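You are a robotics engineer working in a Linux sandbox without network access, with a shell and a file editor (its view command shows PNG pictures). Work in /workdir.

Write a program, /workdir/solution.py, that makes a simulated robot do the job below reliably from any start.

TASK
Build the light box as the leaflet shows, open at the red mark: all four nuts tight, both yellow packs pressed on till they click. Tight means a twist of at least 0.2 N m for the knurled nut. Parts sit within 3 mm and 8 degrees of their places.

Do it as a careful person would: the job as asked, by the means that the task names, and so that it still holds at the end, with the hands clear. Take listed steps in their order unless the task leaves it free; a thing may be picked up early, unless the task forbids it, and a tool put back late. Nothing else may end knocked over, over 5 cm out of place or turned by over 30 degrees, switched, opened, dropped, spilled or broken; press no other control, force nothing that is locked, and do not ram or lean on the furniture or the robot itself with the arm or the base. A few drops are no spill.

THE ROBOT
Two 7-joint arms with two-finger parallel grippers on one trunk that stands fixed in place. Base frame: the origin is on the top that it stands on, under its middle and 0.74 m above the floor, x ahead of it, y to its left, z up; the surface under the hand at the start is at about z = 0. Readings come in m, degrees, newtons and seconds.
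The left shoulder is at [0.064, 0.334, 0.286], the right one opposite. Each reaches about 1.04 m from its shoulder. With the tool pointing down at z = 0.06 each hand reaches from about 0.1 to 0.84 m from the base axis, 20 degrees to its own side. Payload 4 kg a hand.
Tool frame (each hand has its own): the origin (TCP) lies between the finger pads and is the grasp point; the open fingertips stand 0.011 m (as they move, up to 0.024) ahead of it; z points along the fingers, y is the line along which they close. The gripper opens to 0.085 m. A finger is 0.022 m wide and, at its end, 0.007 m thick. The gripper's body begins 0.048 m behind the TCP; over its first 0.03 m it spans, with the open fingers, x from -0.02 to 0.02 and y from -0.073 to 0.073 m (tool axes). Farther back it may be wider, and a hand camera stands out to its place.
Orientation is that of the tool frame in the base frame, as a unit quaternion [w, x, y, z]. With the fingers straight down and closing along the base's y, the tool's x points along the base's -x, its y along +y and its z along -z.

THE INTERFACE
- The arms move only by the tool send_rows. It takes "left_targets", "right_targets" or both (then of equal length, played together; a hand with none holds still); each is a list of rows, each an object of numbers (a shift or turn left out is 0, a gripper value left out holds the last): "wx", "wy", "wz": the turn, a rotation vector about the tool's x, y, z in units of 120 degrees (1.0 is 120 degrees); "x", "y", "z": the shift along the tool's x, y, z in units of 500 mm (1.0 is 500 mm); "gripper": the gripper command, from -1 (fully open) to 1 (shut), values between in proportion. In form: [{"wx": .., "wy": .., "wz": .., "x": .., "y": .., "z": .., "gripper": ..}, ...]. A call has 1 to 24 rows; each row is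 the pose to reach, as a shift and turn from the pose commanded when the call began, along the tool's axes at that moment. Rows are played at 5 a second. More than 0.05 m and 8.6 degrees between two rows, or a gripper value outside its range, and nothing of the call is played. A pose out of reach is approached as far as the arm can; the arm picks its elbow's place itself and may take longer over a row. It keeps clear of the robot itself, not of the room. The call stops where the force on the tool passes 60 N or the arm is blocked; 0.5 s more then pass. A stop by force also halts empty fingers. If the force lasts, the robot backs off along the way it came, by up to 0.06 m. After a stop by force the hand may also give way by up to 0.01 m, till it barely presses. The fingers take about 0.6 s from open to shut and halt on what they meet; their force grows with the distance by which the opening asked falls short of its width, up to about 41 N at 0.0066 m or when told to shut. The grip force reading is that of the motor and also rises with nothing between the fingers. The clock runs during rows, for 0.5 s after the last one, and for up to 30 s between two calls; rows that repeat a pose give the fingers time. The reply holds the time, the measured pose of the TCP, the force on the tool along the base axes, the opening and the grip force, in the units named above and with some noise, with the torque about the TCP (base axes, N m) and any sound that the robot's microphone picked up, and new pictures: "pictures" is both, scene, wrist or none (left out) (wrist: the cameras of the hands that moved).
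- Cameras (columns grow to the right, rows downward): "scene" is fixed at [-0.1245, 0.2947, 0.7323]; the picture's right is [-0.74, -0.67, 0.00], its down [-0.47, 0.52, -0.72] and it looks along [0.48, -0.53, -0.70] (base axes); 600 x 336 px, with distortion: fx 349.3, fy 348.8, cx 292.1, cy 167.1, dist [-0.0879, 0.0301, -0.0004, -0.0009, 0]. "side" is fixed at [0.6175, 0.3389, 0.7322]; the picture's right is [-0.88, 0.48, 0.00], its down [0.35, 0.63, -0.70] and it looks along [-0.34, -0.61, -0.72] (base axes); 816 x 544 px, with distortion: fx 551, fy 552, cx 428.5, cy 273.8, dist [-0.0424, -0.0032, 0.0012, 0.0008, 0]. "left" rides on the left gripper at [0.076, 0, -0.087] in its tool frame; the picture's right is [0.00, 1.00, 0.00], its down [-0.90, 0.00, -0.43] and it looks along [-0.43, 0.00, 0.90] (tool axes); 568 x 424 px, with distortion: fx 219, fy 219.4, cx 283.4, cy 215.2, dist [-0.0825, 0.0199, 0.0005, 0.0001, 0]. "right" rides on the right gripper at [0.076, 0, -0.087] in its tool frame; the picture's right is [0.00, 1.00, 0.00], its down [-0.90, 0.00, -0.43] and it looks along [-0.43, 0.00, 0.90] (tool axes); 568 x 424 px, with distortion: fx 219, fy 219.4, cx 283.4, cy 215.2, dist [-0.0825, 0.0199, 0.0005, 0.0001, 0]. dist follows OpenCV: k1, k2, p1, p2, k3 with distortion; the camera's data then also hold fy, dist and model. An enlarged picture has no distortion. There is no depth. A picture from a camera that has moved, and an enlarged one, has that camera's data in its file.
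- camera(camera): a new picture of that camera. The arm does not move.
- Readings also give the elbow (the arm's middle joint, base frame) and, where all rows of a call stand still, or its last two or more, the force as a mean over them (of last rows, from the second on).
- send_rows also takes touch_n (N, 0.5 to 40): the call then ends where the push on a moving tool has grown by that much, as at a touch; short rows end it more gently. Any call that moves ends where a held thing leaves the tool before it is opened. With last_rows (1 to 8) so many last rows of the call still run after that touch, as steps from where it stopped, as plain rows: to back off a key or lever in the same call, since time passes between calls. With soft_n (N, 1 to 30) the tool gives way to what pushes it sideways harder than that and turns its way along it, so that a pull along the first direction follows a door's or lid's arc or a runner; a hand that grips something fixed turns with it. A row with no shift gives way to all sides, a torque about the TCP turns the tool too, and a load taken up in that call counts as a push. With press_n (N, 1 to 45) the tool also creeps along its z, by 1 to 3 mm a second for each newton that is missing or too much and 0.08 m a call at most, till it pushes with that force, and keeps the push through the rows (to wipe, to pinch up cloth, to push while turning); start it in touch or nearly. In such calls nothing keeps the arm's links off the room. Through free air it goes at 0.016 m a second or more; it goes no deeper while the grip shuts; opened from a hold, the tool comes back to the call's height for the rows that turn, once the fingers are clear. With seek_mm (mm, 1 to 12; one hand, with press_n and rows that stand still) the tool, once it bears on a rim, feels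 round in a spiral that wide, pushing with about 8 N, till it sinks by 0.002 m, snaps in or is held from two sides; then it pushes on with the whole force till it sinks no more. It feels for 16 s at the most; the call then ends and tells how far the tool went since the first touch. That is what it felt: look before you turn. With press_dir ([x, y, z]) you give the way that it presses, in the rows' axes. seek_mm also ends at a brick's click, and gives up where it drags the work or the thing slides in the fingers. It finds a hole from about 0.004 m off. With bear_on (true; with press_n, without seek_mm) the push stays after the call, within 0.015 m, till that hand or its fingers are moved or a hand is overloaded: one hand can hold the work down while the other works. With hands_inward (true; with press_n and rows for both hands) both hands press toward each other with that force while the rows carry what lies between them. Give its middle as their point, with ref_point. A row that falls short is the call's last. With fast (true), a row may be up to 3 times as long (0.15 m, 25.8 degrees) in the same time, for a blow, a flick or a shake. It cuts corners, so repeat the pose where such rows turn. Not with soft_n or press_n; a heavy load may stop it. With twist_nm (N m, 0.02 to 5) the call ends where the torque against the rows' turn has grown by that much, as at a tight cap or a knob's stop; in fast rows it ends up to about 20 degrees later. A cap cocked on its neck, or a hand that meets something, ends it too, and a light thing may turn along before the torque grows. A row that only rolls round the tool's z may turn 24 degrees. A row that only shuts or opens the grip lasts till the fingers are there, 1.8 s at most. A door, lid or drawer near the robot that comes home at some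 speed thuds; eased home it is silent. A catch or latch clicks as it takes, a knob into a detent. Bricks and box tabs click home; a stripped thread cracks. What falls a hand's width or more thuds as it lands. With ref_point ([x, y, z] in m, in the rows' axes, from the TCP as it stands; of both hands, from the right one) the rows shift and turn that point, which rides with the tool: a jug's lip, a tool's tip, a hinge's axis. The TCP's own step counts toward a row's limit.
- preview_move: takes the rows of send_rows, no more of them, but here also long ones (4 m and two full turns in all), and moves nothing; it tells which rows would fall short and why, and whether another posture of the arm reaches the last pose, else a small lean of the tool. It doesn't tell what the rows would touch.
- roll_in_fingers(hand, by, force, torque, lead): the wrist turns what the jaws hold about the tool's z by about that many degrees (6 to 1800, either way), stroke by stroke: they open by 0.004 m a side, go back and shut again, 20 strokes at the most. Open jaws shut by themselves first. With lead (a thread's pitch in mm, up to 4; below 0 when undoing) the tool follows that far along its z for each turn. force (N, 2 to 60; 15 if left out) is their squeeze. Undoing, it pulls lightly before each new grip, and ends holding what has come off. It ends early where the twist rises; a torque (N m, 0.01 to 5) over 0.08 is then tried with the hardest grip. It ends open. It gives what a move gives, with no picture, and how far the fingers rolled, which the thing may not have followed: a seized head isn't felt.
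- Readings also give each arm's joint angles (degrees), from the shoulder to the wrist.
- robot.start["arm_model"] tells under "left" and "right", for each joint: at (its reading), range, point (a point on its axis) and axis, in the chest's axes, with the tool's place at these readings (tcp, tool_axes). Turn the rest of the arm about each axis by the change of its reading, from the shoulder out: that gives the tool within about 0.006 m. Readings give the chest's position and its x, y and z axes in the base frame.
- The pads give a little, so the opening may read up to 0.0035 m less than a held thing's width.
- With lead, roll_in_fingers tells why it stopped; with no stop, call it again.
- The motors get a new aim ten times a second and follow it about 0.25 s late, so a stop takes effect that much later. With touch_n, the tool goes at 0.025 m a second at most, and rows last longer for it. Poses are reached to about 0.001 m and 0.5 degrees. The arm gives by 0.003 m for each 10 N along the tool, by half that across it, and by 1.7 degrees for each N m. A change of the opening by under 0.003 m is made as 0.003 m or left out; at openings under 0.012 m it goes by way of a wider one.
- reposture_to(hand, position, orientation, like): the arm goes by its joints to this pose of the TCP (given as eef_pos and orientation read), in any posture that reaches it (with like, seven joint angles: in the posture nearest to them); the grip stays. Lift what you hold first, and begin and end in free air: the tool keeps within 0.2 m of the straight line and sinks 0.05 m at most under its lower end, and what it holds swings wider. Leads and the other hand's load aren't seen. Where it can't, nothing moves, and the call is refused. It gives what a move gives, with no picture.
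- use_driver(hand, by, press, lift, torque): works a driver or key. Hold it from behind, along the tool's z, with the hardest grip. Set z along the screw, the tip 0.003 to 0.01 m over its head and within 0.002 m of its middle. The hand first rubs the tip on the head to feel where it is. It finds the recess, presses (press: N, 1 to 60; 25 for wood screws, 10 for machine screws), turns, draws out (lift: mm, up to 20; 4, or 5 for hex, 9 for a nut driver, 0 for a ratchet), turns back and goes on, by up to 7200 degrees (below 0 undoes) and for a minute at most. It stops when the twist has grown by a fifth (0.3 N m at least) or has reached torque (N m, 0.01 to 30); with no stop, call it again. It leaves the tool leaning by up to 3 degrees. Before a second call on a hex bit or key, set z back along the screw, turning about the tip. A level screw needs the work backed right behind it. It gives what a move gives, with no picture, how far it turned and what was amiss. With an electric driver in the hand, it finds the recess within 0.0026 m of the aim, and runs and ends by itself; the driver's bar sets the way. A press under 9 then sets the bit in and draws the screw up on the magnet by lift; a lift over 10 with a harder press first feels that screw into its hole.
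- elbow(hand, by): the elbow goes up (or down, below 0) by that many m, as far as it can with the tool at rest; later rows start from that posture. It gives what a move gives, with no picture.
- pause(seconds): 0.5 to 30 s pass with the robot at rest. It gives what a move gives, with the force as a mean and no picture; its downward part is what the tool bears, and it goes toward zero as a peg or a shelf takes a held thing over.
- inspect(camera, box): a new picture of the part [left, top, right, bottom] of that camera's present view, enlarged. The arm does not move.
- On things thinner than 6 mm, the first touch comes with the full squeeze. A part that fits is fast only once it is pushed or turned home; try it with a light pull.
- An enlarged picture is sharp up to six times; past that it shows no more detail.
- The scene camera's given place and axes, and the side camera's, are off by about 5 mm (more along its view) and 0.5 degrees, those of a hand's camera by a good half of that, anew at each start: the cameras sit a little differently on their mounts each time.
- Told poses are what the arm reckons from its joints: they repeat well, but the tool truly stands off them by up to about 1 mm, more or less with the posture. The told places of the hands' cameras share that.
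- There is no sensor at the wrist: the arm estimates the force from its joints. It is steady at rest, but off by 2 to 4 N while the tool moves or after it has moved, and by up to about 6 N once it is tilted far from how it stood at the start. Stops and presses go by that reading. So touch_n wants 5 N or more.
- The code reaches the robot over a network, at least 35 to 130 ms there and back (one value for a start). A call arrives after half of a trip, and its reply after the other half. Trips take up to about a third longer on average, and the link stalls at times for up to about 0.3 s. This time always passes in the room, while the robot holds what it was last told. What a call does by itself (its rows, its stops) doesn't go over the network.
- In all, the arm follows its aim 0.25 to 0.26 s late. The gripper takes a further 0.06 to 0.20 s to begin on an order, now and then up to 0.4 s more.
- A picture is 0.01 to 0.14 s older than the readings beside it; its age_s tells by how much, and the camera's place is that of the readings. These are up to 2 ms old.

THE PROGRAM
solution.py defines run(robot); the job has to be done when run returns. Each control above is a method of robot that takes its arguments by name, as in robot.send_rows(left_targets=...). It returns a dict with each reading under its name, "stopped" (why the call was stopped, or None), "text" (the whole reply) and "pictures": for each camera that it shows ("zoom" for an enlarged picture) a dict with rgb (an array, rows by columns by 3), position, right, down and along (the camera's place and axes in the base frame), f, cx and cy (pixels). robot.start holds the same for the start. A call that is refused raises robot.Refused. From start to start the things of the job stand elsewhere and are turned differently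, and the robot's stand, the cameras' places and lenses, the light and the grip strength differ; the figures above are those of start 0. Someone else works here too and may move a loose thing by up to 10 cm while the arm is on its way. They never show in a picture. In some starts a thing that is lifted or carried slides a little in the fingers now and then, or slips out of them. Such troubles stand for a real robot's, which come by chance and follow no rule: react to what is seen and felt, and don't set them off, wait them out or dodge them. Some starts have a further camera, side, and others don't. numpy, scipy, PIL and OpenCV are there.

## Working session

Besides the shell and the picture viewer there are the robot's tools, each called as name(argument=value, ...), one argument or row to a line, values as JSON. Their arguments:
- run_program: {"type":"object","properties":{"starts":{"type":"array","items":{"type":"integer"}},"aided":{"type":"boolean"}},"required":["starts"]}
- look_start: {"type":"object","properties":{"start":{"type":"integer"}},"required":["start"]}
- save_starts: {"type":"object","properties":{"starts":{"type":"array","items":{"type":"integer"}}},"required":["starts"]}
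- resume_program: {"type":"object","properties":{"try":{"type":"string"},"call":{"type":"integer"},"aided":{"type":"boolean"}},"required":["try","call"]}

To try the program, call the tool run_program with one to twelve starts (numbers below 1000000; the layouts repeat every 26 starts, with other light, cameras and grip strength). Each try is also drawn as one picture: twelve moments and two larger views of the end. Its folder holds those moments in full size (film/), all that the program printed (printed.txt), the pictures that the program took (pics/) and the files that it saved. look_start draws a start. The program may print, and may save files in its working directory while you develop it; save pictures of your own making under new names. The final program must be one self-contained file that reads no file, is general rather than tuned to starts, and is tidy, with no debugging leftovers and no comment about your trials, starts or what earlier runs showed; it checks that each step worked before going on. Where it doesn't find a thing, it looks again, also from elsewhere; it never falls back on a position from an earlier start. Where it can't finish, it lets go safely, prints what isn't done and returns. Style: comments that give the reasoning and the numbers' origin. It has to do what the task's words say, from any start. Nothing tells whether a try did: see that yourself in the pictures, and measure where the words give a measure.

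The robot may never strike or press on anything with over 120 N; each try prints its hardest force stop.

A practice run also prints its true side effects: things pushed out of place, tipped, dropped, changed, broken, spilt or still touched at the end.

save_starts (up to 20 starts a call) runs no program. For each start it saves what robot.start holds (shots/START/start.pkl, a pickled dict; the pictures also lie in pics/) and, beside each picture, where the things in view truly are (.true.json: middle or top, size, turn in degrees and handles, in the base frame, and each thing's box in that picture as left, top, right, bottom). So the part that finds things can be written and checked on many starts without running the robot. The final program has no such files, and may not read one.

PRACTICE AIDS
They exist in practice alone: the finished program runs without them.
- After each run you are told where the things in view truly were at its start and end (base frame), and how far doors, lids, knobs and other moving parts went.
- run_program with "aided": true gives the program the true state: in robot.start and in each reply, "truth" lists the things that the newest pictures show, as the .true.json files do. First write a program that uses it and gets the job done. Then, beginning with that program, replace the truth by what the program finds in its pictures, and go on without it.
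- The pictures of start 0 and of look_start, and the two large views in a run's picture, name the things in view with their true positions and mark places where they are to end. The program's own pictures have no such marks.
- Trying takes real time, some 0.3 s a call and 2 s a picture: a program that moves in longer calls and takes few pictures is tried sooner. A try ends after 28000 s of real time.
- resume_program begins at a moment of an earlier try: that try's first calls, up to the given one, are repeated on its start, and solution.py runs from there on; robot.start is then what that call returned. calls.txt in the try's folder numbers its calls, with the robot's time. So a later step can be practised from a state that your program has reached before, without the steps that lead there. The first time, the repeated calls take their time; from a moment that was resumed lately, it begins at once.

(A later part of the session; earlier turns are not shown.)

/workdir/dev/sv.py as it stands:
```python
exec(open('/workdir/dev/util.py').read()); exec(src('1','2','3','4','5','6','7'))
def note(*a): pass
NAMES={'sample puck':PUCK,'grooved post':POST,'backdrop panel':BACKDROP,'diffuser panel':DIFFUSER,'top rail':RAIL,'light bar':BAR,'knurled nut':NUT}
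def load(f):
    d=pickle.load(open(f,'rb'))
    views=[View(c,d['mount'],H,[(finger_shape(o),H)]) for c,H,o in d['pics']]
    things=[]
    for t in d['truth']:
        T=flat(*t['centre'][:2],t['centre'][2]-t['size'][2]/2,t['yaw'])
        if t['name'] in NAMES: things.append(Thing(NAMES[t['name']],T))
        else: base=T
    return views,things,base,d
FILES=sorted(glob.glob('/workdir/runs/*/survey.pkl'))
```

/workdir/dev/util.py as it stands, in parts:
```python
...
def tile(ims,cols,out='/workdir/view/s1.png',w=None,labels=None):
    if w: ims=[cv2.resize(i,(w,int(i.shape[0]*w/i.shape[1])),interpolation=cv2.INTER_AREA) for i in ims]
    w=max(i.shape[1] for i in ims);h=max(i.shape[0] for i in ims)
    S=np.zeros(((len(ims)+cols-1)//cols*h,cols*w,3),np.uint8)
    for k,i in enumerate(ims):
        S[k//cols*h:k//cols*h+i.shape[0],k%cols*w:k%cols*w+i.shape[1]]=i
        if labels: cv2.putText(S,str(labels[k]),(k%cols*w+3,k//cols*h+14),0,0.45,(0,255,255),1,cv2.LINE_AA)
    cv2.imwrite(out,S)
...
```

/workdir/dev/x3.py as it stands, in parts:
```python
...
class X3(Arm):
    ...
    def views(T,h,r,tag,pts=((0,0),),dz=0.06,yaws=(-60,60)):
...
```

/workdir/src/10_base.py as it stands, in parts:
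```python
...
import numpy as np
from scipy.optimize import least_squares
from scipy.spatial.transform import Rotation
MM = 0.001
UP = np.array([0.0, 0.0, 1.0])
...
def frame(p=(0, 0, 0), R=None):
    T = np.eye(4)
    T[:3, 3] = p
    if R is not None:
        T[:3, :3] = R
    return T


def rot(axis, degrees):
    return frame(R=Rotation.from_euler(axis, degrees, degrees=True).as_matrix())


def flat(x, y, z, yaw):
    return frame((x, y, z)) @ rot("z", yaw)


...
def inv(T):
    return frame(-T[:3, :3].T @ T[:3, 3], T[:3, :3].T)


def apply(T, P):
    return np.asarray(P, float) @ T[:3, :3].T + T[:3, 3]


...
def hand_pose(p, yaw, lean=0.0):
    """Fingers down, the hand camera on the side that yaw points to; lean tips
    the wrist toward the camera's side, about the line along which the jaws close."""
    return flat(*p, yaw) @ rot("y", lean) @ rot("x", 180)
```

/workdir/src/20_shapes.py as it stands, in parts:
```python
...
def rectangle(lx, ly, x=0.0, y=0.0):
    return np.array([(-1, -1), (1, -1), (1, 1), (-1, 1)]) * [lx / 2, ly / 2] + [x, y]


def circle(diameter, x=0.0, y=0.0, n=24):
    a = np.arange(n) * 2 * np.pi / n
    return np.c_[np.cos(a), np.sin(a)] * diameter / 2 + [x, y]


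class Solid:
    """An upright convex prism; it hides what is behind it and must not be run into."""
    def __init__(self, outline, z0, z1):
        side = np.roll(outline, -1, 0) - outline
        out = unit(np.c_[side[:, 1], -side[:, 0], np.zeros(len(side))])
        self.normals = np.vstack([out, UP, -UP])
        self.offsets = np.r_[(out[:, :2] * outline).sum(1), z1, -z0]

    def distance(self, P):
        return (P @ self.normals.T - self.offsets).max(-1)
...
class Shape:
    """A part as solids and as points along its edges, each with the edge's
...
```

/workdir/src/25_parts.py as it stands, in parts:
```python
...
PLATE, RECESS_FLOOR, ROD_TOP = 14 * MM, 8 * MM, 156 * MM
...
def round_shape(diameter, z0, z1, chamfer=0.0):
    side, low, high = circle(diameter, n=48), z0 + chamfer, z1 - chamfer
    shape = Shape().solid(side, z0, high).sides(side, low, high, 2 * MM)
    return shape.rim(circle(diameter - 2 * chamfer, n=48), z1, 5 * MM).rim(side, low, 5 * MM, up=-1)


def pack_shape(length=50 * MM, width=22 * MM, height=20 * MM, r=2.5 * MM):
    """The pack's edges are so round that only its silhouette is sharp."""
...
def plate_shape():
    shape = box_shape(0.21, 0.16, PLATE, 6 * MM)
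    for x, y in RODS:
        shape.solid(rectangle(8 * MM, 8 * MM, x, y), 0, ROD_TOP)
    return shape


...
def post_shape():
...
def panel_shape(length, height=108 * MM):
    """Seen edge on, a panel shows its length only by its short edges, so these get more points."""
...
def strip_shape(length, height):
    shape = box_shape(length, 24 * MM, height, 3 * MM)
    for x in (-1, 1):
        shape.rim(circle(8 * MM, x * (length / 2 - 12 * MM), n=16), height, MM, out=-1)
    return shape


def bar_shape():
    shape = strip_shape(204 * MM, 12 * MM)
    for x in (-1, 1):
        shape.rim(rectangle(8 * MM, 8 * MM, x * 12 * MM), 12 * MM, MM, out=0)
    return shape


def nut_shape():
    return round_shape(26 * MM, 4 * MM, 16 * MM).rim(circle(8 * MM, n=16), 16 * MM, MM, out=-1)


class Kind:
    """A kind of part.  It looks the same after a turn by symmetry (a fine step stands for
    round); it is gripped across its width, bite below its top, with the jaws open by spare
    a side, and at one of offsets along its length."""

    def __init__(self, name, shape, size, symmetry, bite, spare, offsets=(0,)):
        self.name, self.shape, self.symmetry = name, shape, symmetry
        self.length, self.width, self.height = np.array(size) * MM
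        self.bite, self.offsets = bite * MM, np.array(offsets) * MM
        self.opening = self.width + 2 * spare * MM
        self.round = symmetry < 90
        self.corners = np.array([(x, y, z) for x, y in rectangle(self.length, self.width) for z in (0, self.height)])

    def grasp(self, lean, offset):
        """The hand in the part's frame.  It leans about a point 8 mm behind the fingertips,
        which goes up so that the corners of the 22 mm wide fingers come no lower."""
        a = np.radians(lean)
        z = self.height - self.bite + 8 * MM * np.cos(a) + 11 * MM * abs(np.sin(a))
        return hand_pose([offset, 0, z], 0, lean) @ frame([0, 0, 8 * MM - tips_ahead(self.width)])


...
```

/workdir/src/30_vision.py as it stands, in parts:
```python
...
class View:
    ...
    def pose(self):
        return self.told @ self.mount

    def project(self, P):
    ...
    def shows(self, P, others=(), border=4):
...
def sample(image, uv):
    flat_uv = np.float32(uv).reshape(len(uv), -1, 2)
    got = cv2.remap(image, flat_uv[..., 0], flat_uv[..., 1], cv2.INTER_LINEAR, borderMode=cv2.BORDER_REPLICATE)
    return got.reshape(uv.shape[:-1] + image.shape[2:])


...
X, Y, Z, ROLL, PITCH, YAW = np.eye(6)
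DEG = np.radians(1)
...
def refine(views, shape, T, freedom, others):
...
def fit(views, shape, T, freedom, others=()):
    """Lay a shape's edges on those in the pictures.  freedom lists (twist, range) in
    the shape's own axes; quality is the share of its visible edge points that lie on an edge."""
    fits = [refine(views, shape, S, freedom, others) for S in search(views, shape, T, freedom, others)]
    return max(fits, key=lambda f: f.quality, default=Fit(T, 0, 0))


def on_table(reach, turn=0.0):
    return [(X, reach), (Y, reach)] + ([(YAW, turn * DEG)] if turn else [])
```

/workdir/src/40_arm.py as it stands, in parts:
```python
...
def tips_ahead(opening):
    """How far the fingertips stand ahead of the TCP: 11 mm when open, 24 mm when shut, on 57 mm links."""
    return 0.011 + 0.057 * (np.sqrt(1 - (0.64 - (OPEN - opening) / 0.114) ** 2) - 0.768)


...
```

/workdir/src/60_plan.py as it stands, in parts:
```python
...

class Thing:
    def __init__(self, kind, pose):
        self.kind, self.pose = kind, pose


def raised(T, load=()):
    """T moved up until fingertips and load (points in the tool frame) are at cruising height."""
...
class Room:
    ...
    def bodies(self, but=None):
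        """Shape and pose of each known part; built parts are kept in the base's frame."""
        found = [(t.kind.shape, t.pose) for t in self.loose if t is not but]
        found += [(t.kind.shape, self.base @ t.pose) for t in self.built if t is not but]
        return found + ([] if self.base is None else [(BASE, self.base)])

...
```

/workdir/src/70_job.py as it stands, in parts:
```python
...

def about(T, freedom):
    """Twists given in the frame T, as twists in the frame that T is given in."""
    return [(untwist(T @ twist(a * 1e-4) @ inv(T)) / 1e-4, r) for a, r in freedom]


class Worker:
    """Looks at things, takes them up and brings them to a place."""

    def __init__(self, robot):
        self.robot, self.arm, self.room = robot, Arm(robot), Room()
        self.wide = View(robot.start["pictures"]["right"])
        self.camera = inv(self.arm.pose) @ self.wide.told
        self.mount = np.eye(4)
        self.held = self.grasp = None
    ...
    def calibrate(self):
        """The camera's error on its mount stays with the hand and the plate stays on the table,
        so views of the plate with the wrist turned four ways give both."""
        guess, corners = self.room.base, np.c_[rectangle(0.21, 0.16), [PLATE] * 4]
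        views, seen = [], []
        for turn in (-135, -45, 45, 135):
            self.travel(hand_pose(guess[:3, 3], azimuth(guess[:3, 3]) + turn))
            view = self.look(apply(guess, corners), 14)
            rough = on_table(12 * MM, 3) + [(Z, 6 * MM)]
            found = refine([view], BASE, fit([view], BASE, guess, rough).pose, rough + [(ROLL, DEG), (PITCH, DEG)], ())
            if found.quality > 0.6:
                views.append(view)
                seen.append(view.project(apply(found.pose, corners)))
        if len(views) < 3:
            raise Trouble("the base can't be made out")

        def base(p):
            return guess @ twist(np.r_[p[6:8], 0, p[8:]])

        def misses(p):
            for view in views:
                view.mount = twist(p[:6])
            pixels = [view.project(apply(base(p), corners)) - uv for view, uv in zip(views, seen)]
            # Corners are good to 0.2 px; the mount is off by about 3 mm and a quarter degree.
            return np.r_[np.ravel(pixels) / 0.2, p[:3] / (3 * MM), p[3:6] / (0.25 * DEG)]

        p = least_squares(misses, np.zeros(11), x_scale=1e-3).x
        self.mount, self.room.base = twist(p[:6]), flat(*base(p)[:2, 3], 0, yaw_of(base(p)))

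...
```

```bash
cd /workdir && python - <<'E'
s=open('src/20_shapes.py').read()
s=s.replace("""        self.offsets = np.r_[(out[:, :2] * outline).sum(1), z1, -z0]
""","""        self.offsets = np.r_[(out[:, :2] * outline).sum(1), z1, -z0]
        self.corners = np.array([(x, y, z) for x, y in outline for z in (z0, z1)])
""")
open('src/20_shapes.py','w').write(s)
s=open('src/25_parts.py').read()
a=s.index('class Kind:')
s=s[:a]+'''# Colours as mean and spread of log red/green, log green/blue and log green, each less that of
# the wooden table, which takes out the camera's cast and gain.  Measured over many pictures.
COLOURS = {"wood": ((0.02, 0.02, -0.2), (0.06, 0.08, 0.7)),
           "mark": ((0.64, -0.22, -0.55), (0.25, 0.12, 0.5)),
           "base": ((-0.29, -0.19, 0.2), (0.05, 0.05, 0.5)),
           "puck": ((-0.11, -0.15, 0.05), (0.04, 0.05, 0.45)),
           "post": ((-0.16, -0.29, -0.1), (0.06, 0.06, 0.6)),
           "backdrop": ((-0.33, -0.46, -0.85), (0.08, 0.08, 0.5)),
           "diffuser": ((-0.15, -0.27, -0.25), (0.07, 0.1, 0.6)),
           "rail": ((0.55, 0.15, -0.45), (0.18, 0.25, 0.6)),
           "light bar": ((-0.16, -0.29, -0.85), (0.06, 0.07, 0.5)),
           "nut": ((-0.02, 0.38, -0.05), (0.13, 0.15, 0.7)),
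           "pack": ((0.05, 0.95, -0.2), (0.15, 0.35, 0.7))}


class Kind:
    """A kind of part.  It looks the same after a turn by symmetry (a fine step stands for round)
    and may stand at the heights in feet: on its holder or on the table.  It is gripped across
    its width, bite below its top, at one of offsets along its length, the jaws open by spare a side."""

    def __init__(self, name, shape, size, symmetry, feet=(0,), bite=0, spare=0, offsets=(0,)):
        self.name, self.shape, self.symmetry = name, shape, symmetry
        self.length, self.width, self.height = np.array(size) * MM
        self.feet, self.bite, self.offsets = np.array(feet) * MM, bite * MM, np.array(offsets) * MM
        self.opening = self.width + 2 * spare * MM
        self.round = symmetry < 90
        self.outline = circle(self.width) if self.round else rectangle(self.length, self.width)
        self.corners = Solid(rectangle(self.length, self.width), 0, self.height).corners
        # Points just inside the part: from any side they show its colour.
        self.skin = np.c_[np.vstack([self.outline * 0.6, self.outline * 0.4]),
                          [self.height - min(self.height / 8, 0.012)] * 2 * len(self.outline)]

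    def grasp(self, lean, offset):
        """The hand in the part's frame.  It leans about a point 8 mm behind the fingertips,
        which goes up so that the corners of the 22 mm wide fingers come no lower."""
        a = np.radians(lean)
        z = self.height - self.bite + 8 * MM * np.cos(a) + 11 * MM * abs(np.sin(a))
        return hand_pose([offset, 0, z], 0, lean) @ frame([0, 0, 8 * MM - tips_ahead(self.width)])


BASE = Kind("base", plate_shape(), (210, 160, 14), 180)
PUCK = Kind("puck", round_shape(0.05, 0, 0.024, MM), (50, 50, 24), 15, bite=15, spare=7)
POST = Kind("post", post_shape(), (24, 24, 110), 90, (10, 0), bite=26, spare=7)
BACKDROP = Kind("backdrop", panel_shape(0.164), (164, 3, 108), 180, (5,), bite=28, spare=12, offsets=(20,))
DIFFUSER = Kind("diffuser", panel_shape(0.114), (114, 3, 108), 180, (5,), bite=28, spare=12)
RAIL = Kind("rail", strip_shape(0.154, 0.008), (154, 24, 8), 180, (12, 0), bite=7.5, spare=5)
BAR = Kind("light bar", bar_shape(), (204, 24, 12), 180, (12, 0), bite=10, spare=5, offsets=(0, -20, 20, -42, 42))
NUT = Kind("nut", nut_shape(), (26, 26, 16), 15, bite=13, spare=6)
PACK = Kind("pack", pack_shape(), (50, 22, 20), 180, bite=14, spare=6)
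PANELS = BACKDROP, DIFFUSER
RECESS = Shape().rim(circle(51.5 * MM, n=48), PLATE, 5 * MM, out=-1)
SLOT = Shape().solid(rectangle(0.18, 0.04), -0.005, 0.022)


class Thing:
    def __init__(self, kind, pose):
        self.kind, self.pose = kind, pose
'''
open('src/25_parts.py','w').write(s)
s=open('src/60_plan.py').read()
s=s.replace('''class Thing:
    def __init__(self, kind, pose):
        self.kind, self.pose = kind, pose


''','').replace("[(BASE, self.base)]","[(BASE.shape, self.base)]")
open('src/60_plan.py','w').write(s)
s=open('src/70_job.py').read()
s=s.replace("refine([view], BASE, fit([view], BASE,","refine([view], BASE.shape, fit([view], BASE.shape,")
open('src/70_job.py','w').write(s)
E
cat > src/50_scene.py <<'E'


# ---------------------------------------------------------------- finding things

CELL = 2 * MM
TABLE = np.stack(np.meshgrid(np.arange(384) * CELL - 0.04, np.arange(640) * CELL - 0.82, [0.0], indexing="ij"), -1)[:, :, 0]


def tints(rgb):
    r, g, b = np.moveaxis(np.log(rgb + 6), -1, 0)
    return np.stack([r - g, g - b, g], -1)


def wood_tint(view):
    """The table's colour: the median of the bright, tan pixels over the work place."""
    P = TABLE[70:270:4, 200:460:4].reshape(-1, 3)
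    t = tints(sample(view.rgb, view.project(P[view.shows(P)]))[:, None])[:, 0]
    return np.median(t[(t[:, 0] > 0.05) & (t[:, 0] < 0.5) & (t[:, 1] > 0.15) & (t[:, 1] < 0.8) & (t[:, 2] > 4.2)], 0)


def likeness(rgb, wood, colour):
    mean, spread = COLOURS[colour]
    return np.float32(np.exp(-0.5 * (((tints(rgb) - wood - mean) / spread) ** 2).sum(-1)))


def colour_at(views, wood, colour, P, others=()):
    """How well the colour fits at these points, as a mean over the views that show them."""
    got = [likeness(sample(v.rgb, v.project(Q)), wood, colour) for v in views
           for Q in [P[v.shows(P, [(s, T, 2 * MM) for s, T in others])]] if len(Q)]
    return np.concatenate(got).mean() if got else 0.0


def covered(view, bodies, grow):
    """A mask of the pixels that these bodies cover, grow pixels wider."""
    mask = np.zeros(view.rgb.shape[:2], np.uint8)
    for shape, T in bodies:
        for solid in shape.solids:
            cv2.fillConvexPoly(mask, cv2.convexHull(np.int32(np.rint(view.project(apply(T, solid.corners))))), 1)
    return np.float32(cv2.dilate(mask, np.ones((2 * grow + 1,) * 2)))


def laid_out(view, image, P):
    """The image's values where the points P show, and 0 outside of it."""
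    uv = np.float32(view.project(P))
    return cv2.remap(np.float32(image), uv[..., 0], uv[..., 1], cv2.INTER_LINEAR)


def overlay(views, wood, kind, foot, others):
    """All views laid on the plane of the part's top, where only things of that height
    agree: edges (strength and doubled angle as a complex number), and the part's colour."""
    edges, paint, total = 0, 0, 1e-9
    P = TABLE + UP * (foot + kind.height)
    for view in views:
        clear = laid_out(view, 1 - covered(view, view.blockers + others, 2), P)
        weight = cv2.erode(clear, np.ones((3, 3))) / ((P - view.pose[:3, 3]) ** 2).sum(-1) ** 2
        layers = laid_out(view, tints(cv2.GaussianBlur(view.rgb, (0, 0), 0.6) + 14) * [2.5, 2, 1], P)
        slope = sum(cv2.Sobel(layers, cv2.CV_32F, *d, scale=1 / 8) * k for d, k in (((0, 1), 1), ((1, 0), 1j)))
        tensor = (slope ** 2).sum(-1)
        edges += weight * tensor / (np.abs(tensor) + 0.05 ** 2)
        paint += weight * laid_out(view, likeness(view.rgb, wood, kind.name), TABLE + UP * (foot + kind.skin[0, 2]))
        total += weight
    return edges / total, paint / total


def sightings(views, wood, kind, foot, others, count):
    """Poses where the outline of the part's top lies on edges and holds its colour, best first."""
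    edges, paint = (fft.fft2(np.complex64(m)) for m in overlay(views, wood, kind, foot, others))
    rim = np.moveaxis(Shape().rim(kind.outline, 0, CELL / 2).points, 1, 0)
    step = min(np.degrees(3 * CELL / kind.length), 15)
    best, best_yaw = np.zeros(edges.shape), np.zeros(edges.shape)

    def matched(spectrum, P, values):
        pattern = np.zeros(spectrum.shape, np.complex64)
        np.add.at(pattern, tuple(np.rint(P[:, :2] / CELL).astype(int).T), values / len(P))
        return np.maximum(fft.ifft2(spectrum * np.conj(fft.fft2(pattern))).real, 0)

    for yaw in [0] if kind.round else np.arange(0, kind.symmetry, step):
        T = rot("z", yaw)
        normal = apply(T, rim[3]) @ [1, 1j, 0]
        inside = np.vstack([apply(T, rim[0]) * k for k in (0.4, 0.55, 0.7)])
        score = matched(edges, apply(T, rim[0]), normal ** 2) * matched(paint, inside, 1.0)
        best, best_yaw = np.maximum(best, score), np.where(score > best, yaw, best_yaw)
    peaks = np.argwhere((best == cv2.dilate(best, np.ones((9, 9)))) & (best > 0.03))
    peaks = sorted(map(tuple, peaks), key=lambda at: -best[at])[:count]
    return [flat(*TABLE[at][:2], foot, best_yaw[at]) for at in peaks]


def standing(kind, reach, turn):
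    """The freedom of a loose part; a panel also leans in its slot."""
    lean = about(frame(UP * kind.height), [(ROLL, 3 * DEG)]) if kind in PANELS else []
    return on_table(reach, 0 if kind.round else turn) + lean


def overlap(a, b):
    """Whether the middle line of one thing runs through the other."""
    def inside(p, q):
        line = apply(inv(q.pose) @ p.pose, np.outer(np.linspace(-0.4, 0.4, 17), [p.kind.length, 0, 0]))
        return ((np.abs(line[:, :2]) < [q.kind.length / 2 + 4 * MM, q.kind.width / 2 + 8 * MM]).all(1)).any()
    return inside(a, b) or inside(b, a)


def detect(views, wood, kind, count, known):
    """Up to count parts of a kind that are none of the known things."""
    others = [(t.kind.shape, t.pose) for t in known]
    rated = []
    for foot in kind.feet:
        for T in sightings(views, wood, kind, foot, others, count + 3):
            P = apply(T, kind.skin)
            near = sorted(views, key=lambda v: np.linalg.norm(v.pose[:3, 3] - P[0]) / (v.shows(P).mean() + 1e-3))[:3]
            hiding = others + [(SLOT, T)] * (kind in PANELS)
            found = refine(near, kind.shape, T, standing(kind, 6 * MM, 5), hiding)
            colour = colour_at(near, wood, kind.name, apply(found.pose, kind.skin), others)
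            rated.append((found.quality * min(colour / 0.45, 1), Thing(kind, found.pose)))
            rated[-1][1].info = (found.quality, colour)
    things = []
    for merit, thing in sorted(rated, key=lambda r: -r[0]):
        if not any(overlap(thing, t) for t in known + things):
            thing.merit = merit
            things.append(thing)
    return things
E
sed -i 's/^from scipy.optimize/from scipy import fft\nfrom scipy.ndimage import distance_transform_edt\nfrom scipy.optimize/' src/10_base.py
python - <<'E'
s=open('/workdir/src/70_job.py').read()
a=s.index('def about('); b=s.index('class Worker')
ab=s[a:b]; open('/workdir/src/70_job.py','w').write(s[:a]+s[b:])
open('/workdir/src/30_vision.py','a').write('\n\n'+ab.rstrip()+'\n')
E
cat > dev/t_det.py <<'E'
exec(open('/workdir/dev/sv.py').read())
from multiprocessing import Pool
def one(f):
    out=[]; views,things,base,d=load(f); things.append(Thing(BASE,base)); t0=time.time()
    wood=wood_tint(views[0]); known=[]
    for kind,n in ((BASE,1),(POST,4),(BACKDROP,1),(DIFFUSER,2),(RAIL,2),(BAR,2),(PUCK,1),(PACK,2),(NUT,4)):
        got=detect(views,wood,kind,n,known); known+=got[:n]; s=kind.name[:5]+':'
        for i,g in enumerate(got[:n+1]):
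            c=[t for t in things if t.kind is kind]
            e=min([np.linalg.norm(t.pose[:3,3]-g.pose[:3,3]) for t in c]+[1])
            s+=(' |' if i==n else '')+' %d/%d'%(g.info[0]*100,g.info[1]*100)+('' if e<.004 else '(%.0f)'%(e*1e3) if e<.02 else '?')
        out.append(s)
    return f[-18:-11]+' %.0fs '%(time.time()-t0)+'  '.join(out)
if __name__=='__main__':
    fs=FILES if len(sys.argv)<2 else [f for f in FILES if any(a in f for a in sys.argv[1:])]
    with Pool(2) as p:
        for r in p.imap(one,fs): print(r,flush=True)
E
OMP_NUM_THREADS=1 python dev/t_det.py start26 start27
```

```text
start26 13s base: 98/91  post: 92/72 86/64 86/56 84/68 | 39/47?  backd: 93/53(4) | 59/4?  diffu: 92/81 91/78 | 56/87?  rail: 95/71 92/72 | 50/16?  light: 90/80 84/84 | 36/60?  puck: 87/84 | 63/35?  pack: 92/62? 88/84? | 52/42?  nut: 96/55 95/83? 93/45 89/58 | 73/21?
start27 13s base: 99/91  post: 96/82 93/70 92/73 92/75 | 38/48?  backd: 84/59(7) | 64/5?  diffu: 93/77 91/82 | 65/83?  rail: 93/67 87/78 | 54/22?  light: 98/81 94/75 | 31/31?  puck: 86/91 | 52/45?  pack: 97/83? 86/50? | 60/40?  nut: 97/59 91/81 90/55? 94/31 | 66/25?
```

```bash
cd /workdir && sed -i 's/min(colour \/ 0.45, 1)/min(colour \/ 0.3, 1)/' src/50_scene.py && OMP_NUM_THREADS=1 python dev/t_det.py
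```

```text
start26 13s base: 98/91  post: 92/72 86/64 86/56 84/68 | 42/30?  backd: 93/53(4) | 59/4?  diffu: 92/81 91/78 | 56/87?  rail: 95/71 92/72 | 50/16?  light: 90/80 84/84 | 43/26?  puck: 87/84 | 63/35?  pack: 92/62? 88/84? | 52/42?  nut: 96/55 95/83? 93/45 89/58 | 73/21?
start27 13s base: 99/91  post: 96/82 93/70 92/73 92/75 | 46/35?  backd: 84/59(7) | 64/5?  diffu: 93/77 91/82 | 65/83?  rail: 93/67 87/78 | 54/22?  light: 98/81 94/75 | 31/31?  puck: 86/91 | 56/32?  pack: 97/83? 86/50? | 60/40?  nut: 97/59 94/31 91/81 90/55? | 66/25?
start28 12s base: 99/90  post: 96/72 95/78 93/62 91/69 | 43/33?  backd: 87/71 | 56/14?  diffu: 60/84? 59/85?  rail: 91/63 88/48 | 46/22?  light: 93/79 87/56 | 35/33?  puck: 90/89 | 56/32?  pack: 96/73? 80/59? | 55/34?  nut: 96/54? 90/45 88/53 93/24 | 67/20?
start29 13s base: 98/89  post: 95/75 86/64 84/66 81/58 | 39/43?  backd: 86/75 | 53/11?  diffu: 92/83 64/85?  rail: 98/63 89/72 | 46/24?  light: 87/75 86/72 | 46/23?  puck: 85/71 | 54/32?  pack: 95/86? 85/52? | 48/39?  nut: 97/76 93/50 90/50? 85/69 | 70/24?
start30 12s base: 92/86  post: 95/56 92/82 91/63 90/71 | 58/63?  backd: 90/65 | 40/9?  diffu: 97/76 96/78 | 60/77?  rail: 85/68 78/77 | 57/22?  light: 90/74 87/79 | 50/37?  puck: 93/88 | 49/60?  pack: 92/85? 85/48? | 63/27?  nut: 98/71? 95/81 90/55 87/66 | 56/20?
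start31 12s base: 99/86  post: 94/78 94/70 93/81 92/67 | 47/48?  backd: 89/69(4) | 51/18?  diffu: 56/89? 54/89?  rail: 96/83 90/83  light: 94/77 94/81 | 43/29?  puck: 89/86 | 46/31?  pack: 95/65? 90/55? | 65/21?  nut: 95/55? 94/72 93/72 92/22
start32 12s base: 98/93  post: 94/80 94/83 88/70 87/67 | 44/40?  backd: 93/65 | 42/13?  diffu: 74/84 68/83? | 52/85?  rail: 98/69 95/73 | 41/18?  light: 97/72 95/79 | 43/26?  puck: 86/95 | 47/33?  pack: 100/84? 93/56? | 57/35?  nut: 95/49 92/37? 92/29 91/55 | 47/15?
start33 12s base: 99/88  post: 94/74 92/79 86/73 85/66 | 51/35?  backd: 87/68 | 48/10?  diffu: 95/85 95/85 | 66/81?  rail: 96/60 90/68 | 46/16?  light: 87/78 83/87 | 45/26?  puck: 90/79 | 45/43?  pack: 99/58? 91/84? | 68/39?  nut: 95/52 92/37 90/34? 90/56 | 46/17?
start34 12s base: 99/91  post: 96/80 94/78 88/75 88/66 | 59/44?  backd: 88/77 | 67/6?  diffu: 56/88? 55/88?  rail: 87/86 85/88  light: 92/76 89/75 | 57/27?  puck: 89/76 | 50/31?  pack: 100/38? 97/80? | 58/20?  nut: 96/54? 95/53 95/39 94/77
start35 12s base: 99/78  post: 95/79 93/72 92/70 88/71 | 44/40?  backd: 91/70 | 55/11?  diffu: 89/79 60/77? | 45/74?  rail: 91/79 91/82  light: 95/66 90/64 | 40/41?  puck: 92/79 | 46/23?  pack: 88/56? 86/70? | 63/11?  nut: 93/76 91/50 91/56? 91/46
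start36 12s base: 99/93  post: 96/71 94/71 92/82 91/78 | 39/47?  backd: 69/66(13) | 60/16?  diffu: 93/83 88/64 | 59/85?  rail: 97/84 95/84  light: 92/82 91/80 | 40/39?  puck: 90/90 | 54/24?  pack: 99/87? 90/58? | 71/16?  nut: 97/76 94/67 94/53? 92/55
start37 12s base: 97/90  post: 94/78 92/68 91/78 90/70 | 43/44?  backd: 86/59 | 62/8?  diffu: 96/82 56/84?  rail: 98/63 91/71 | 56/21?  light: 95/67 92/73 | 58/20?  puck: 92/80 | 43/30?  pack: 96/83? 86/48? | 61/38?  nut: 97/71? 97/77 92/75 89/44 | 68/25?
```

```bash
cd /workdir && cat > /tmp/t.py <<'E'
exec(open('/workdir/dev/sv.py').read())
ims=[]
for n in (28,31,34):
    views,things,base,d=load(f'runs/021_start{n}/survey.pkl'); wood=wood_tint(views[0])
    known=[t for t in things if t.kind in(POST,BACKDROP)]+[Thing(BASE,base)]
    others=[(t.kind.shape,t.pose) for t in known]
    e,p=overlay(views,wood,DIFFUSER,.005,others)
    im=np.uint8(np.clip(np.dstack([p*100,np.abs(e)*255,np.abs(e)*255]),0,255))[::-1,::-1].copy()
    for i,T in enumerate(sightings(views,wood,DIFFUSER,.005,others,12)):
        a,b=apply(T,[(-.057,0,0),(.057,0,0)]); px=lambda q:(int(639-(q[1]+.82)/CELL),int(383-(q[0]+.04)/CELL))
        cv2.circle(im,px(a),2,(255,0,255),-1);cv2.circle(im,px(b),2,(255,0,255),-1); cv2.putText(im,str(i),px(b),0,.35,(0,0,255))
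    ims.append(cv2.resize(im[:260],None,fx=1.6,fy=1.6))
tile(ims,1)
E
python /tmp/t.py
```

```text
(no output)
```

View /workdir/view/s1.png

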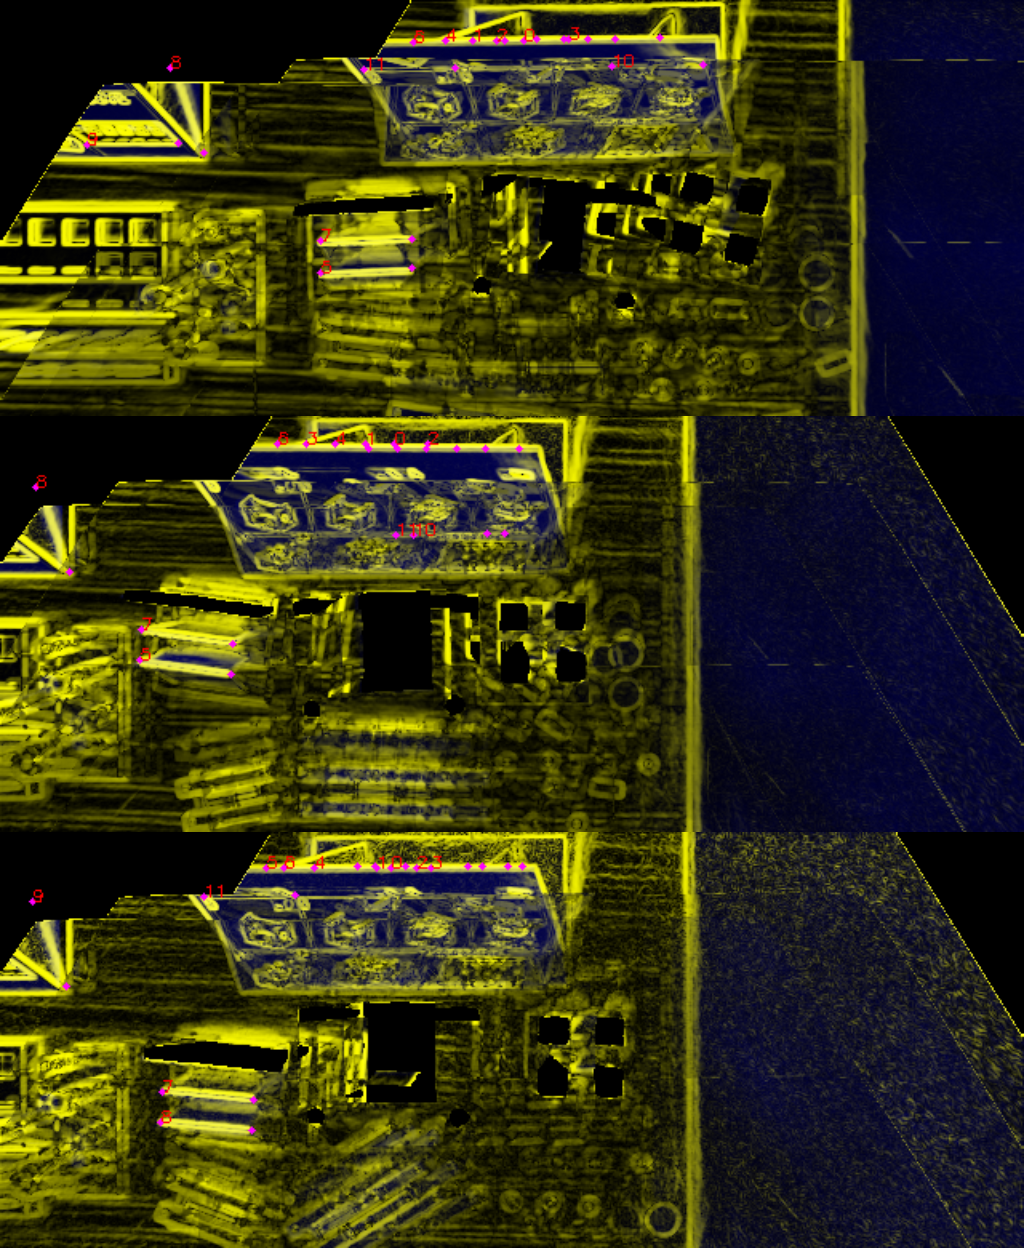

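```bash
cd /workdir && python - <<'E'
s=open('src/50_scene.py').read()
s=s.replace("edges, paint, total = 0, 0, 1e-9","edges, paint, total, most = 0, 0, 0, 1e-9")
s=s.replace("""        total += weight
    return edges / total, paint / total""","""        total, most = total + weight, np.maximum(most, weight)
    # What one view alone shows may be at any height, so it counts half.
    return edges / (total + most), paint / (total + most)""")
s=s.replace("(best > 0.03)","(best > 0.015)").replace("others, count + 3)","others, count + 4)")
s=s.replace("found = refine(near, kind.shape, T, standing(kind, 6 * MM, 5), hiding)","found = fit(near, kind.shape, T, standing(kind, 6 * MM, 3), hiding)")
open('src/50_scene.py','w').write(s)
E
OMP_NUM_THREADS=1 python dev/t_det.py
```

```text
start26 16s base: 98/91  post: 92/72 86/64 86/56 84/68 | 48/33?  backd: 93/53(4) | 67/0?  diffu: 92/81 91/78 | 61/50?  rail: 95/71 92/72 | 49/25?  light: 90/80 84/84 | 46/26?  puck: 87/84 | 63/35?  pack: 92/62? 88/84? | 52/42?  nut: 96/55 95/83? 93/45 89/58 | 45/9?
start27 17s base: 99/91  post: 96/82 93/70 92/73 92/75 | 51/39?  backd: 89/58 | 60/2?  diffu: 94/82 93/77 | 66/59?  rail: 93/67 87/78 | 54/25?  light: 98/81 94/75 | 38/25?  puck: 86/91 | 62/39?  pack: 97/83? 88/50? | 56/40?  nut: 97/59 94/31 91/81 90/55? | 57/14?
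start28 17s base: 99/90  post: 96/72 95/78 93/62 91/69 | 46/39?  backd: 87/71 | 59/4?  diffu: 100/79 94/65 | 60/51?  rail: 91/63 88/48 | 57/20?  light: 93/79 87/56 | 37/29?  puck: 90/89 | 57/29?  pack: 96/73? 80/59? | 59/43?  nut: 96/54? 90/45 88/53 93/24 | 60/5?
start29 16s base: 98/89  post: 95/75 87/64 84/66 81/58 | 47/38?  backd: 87/75 | 58/8?  diffu: 92/83 88/48 | 63/36?  rail: 98/63 89/72 | 51/33?  light: 87/75 86/72 | 45/17?  puck: 86/71 | 57/32?  pack: 95/86? 85/52? | 48/38?  nut: 97/76 93/50 91/50? 85/69 | 62/16?
start30 16s base: 92/86  post: 95/56 92/82 91/63 90/71 | 52/32?  backd: 89/64 | 62/4?  diffu: 97/76 96/78 | 66/55?  rail: 85/68 78/77 | 57/22?  light: 90/74 87/79 | 50/37?  puck: 93/88 | 56/56?  pack: 92/85? 87/48? | 60/47?  nut: 98/71? 95/81 90/55 87/66 | 63/17?
start31 16s base: 99/86  post: 94/78 94/70 93/81 92/68 | 47/37?  backd: 89/69(4) | 62/17?  diffu: 94/45 92/81 | 60/58?  rail: 96/83 90/83  light: 94/81 94/77 | 47/30?  puck: 90/86 | 48/28?  pack: 95/65? 90/55? | 68/21?  nut: 95/55? 94/72 93/72 92/22 | 53/19?
start32 16s base: 98/93  post: 94/80 94/84 87/70 87/67 | 46/39?  backd: 93/64 | 62/9?  diffu: 97/88 92/61 | 69/75?  rail: 98/69 95/73 | 47/20?  light: 97/73 95/79 | 44/28?  puck: 86/95 | 65/35?  pack: 100/84? 93/56? | 64/36?  nut: 95/49 92/37? 92/29 91/55 | 48/15?
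start33 16s base: 99/88  post: 94/74 92/79 86/73 85/65 | 50/42?  backd: 87/68 | 60/5?  diffu: 96/84 95/83 | 64/42?  rail: 96/60 90/68 | 47/15?  light: 87/78 84/87 | 47/28?  puck: 90/79 | 59/32?  pack: 100/58? 91/84? | 69/39?  nut: 95/52 92/37 91/34? 90/56 | 50/15?
start34 16s base: 99/91  post: 96/80 94/78 89/75 88/66 | 54/34?  backd: 88/77 | 63/3?  diffu: 95/54 89/60 | 65/77?  rail: 87/86 85/88  light: 92/76 89/75 | 56/30?  puck: 89/76 | 56/34?  pack: 99/38? 97/80? | 58/20?  nut: 96/54? 95/53 95/39 94/77 | 63/17?
start35 16s base: 99/78  post: 95/79 93/72 92/70 88/71 | 51/39?  backd: 92/70 | 56/7?  diffu: 96/48 89/79 | 66/49?  rail: 91/79 91/82  light: 95/66 90/64 | 48/28?  puck: 92/79 | 50/24?  pack: 89/56? 86/70? | 79/13?  nut: 93/76 91/50 91/56? 91/46
start36 16s base: 99/93  post: 96/71 94/71 91/81 91/78 | 55/37?  backd: 90/71 | 67/7?  diffu: 93/83 89/62 | 61/56?  rail: 97/84 95/84  light: 92/82 91/80 | 51/29?  puck: 90/90 | 58/23?  pack: 99/87? 89/58? | 72/16?  nut: 97/76 94/67 94/53? 92/55
start37 17s base: 97/90  post: 94/78 92/68 91/78 90/70 | 52/30?  backd: 75/61(9) | 59/4?  diffu: 96/82 93/67 | 67/57?  rail: 98/63 91/71 | 57/25?  light: 95/67 92/73 | 55/28?  puck: 93/80 | 53/36?  pack: 96/83? 83/48? | 63/35?  nut: 97/77 97/71? 92/75 89/44 | 59/17?
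```

```bash
cd /workdir && cat >> src/50_scene.py <<'E'


class Clutter:
    """Wall, leaflet and whatever else stands around: all the space through which
    no view shows the table or a known body.  That errs on the large side."""
    STEP = 3 * CELL

    def __init__(self, views, wood, bodies):
        floor, levels = TABLE[::3, ::3], np.arange(60) * self.STEP
        free = np.zeros((len(levels),) + floor.shape[:2], bool)
        for view in views:
            table = cv2.erode(np.float32(likeness(view.rgb, wood, "wood") > 0.1), np.ones((3, 3)))
            through = np.maximum(table, covered(view, bodies, 4)) * (1 - covered(view, view.blockers, 3))
            free |= np.array([laid_out(view, through, floor + UP * z) > 0.5 for z in levels])
        # Nothing hangs over the table, so above a free place all is free.  Specks are noise.
        height = np.uint8((~np.logical_or.accumulate(free)).sum(0))
        height = cv2.morphologyEx(cv2.medianBlur(height, 5), cv2.MORPH_CLOSE, np.ones((3, 3)))
        self.height = height
        solid = height[..., None] > np.arange(len(levels))
        self.gaps = (distance_transform_edt(~solid) - distance_transform_edt(solid)) * self.STEP

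    def distance(self, P):
        at = np.clip(np.rint((P - TABLE[0, 0]) / self.STEP).astype(int), 0, np.array(self.gaps.shape) - 1)
        return self.gaps[tuple(at.T)]
E
cat > /tmp/t.py <<'E'
exec(open('/workdir/dev/sv.py').read())
ims=[]
for n in (27,30,34,36):
    views,things,base,d=load(f'runs/021_start{n}/survey.pkl'); wood=wood_tint(views[0])
    known=things+[Thing(BASE,base)]
    known+=detect(views,wood,PACK,2,known)[:2]; known+=detect(views,wood,NUT,1,known)[:1]
    t0=time.time(); c=Clutter(views,wood,[(t.kind.shape,t.pose) for t in known]); print(time.time()-t0)
    h=cv2.resize(c.height,None,fx=3,fy=3,interpolation=cv2.INTER_NEAREST)[:384,:640]
    im=cv2.applyColorMap(np.uint8(h*4),cv2.COLORMAP_TURBO); im[h==0]=0
    W=[laid_out(v,1-covered(v,v.blockers,2),TABLE)/((TABLE-v.pose[:3,3])**2).sum(-1)**8 for v in views]
    o=sum(laid_out(v,v.rgb,TABLE)*w[...,None] for v,w in zip(views,W))/(sum(W)+1e-9)[...,None]
    ims+=[np.ascontiguousarray(im[::-1,::-1]),np.uint8(o[::-1,::-1,::-1])]
tile(ims,2)
E
python /tmp/t.py
```

```text
0.8285689353942871
0.8401889801025391
0.8109021186828613
0.8055098056793213
```

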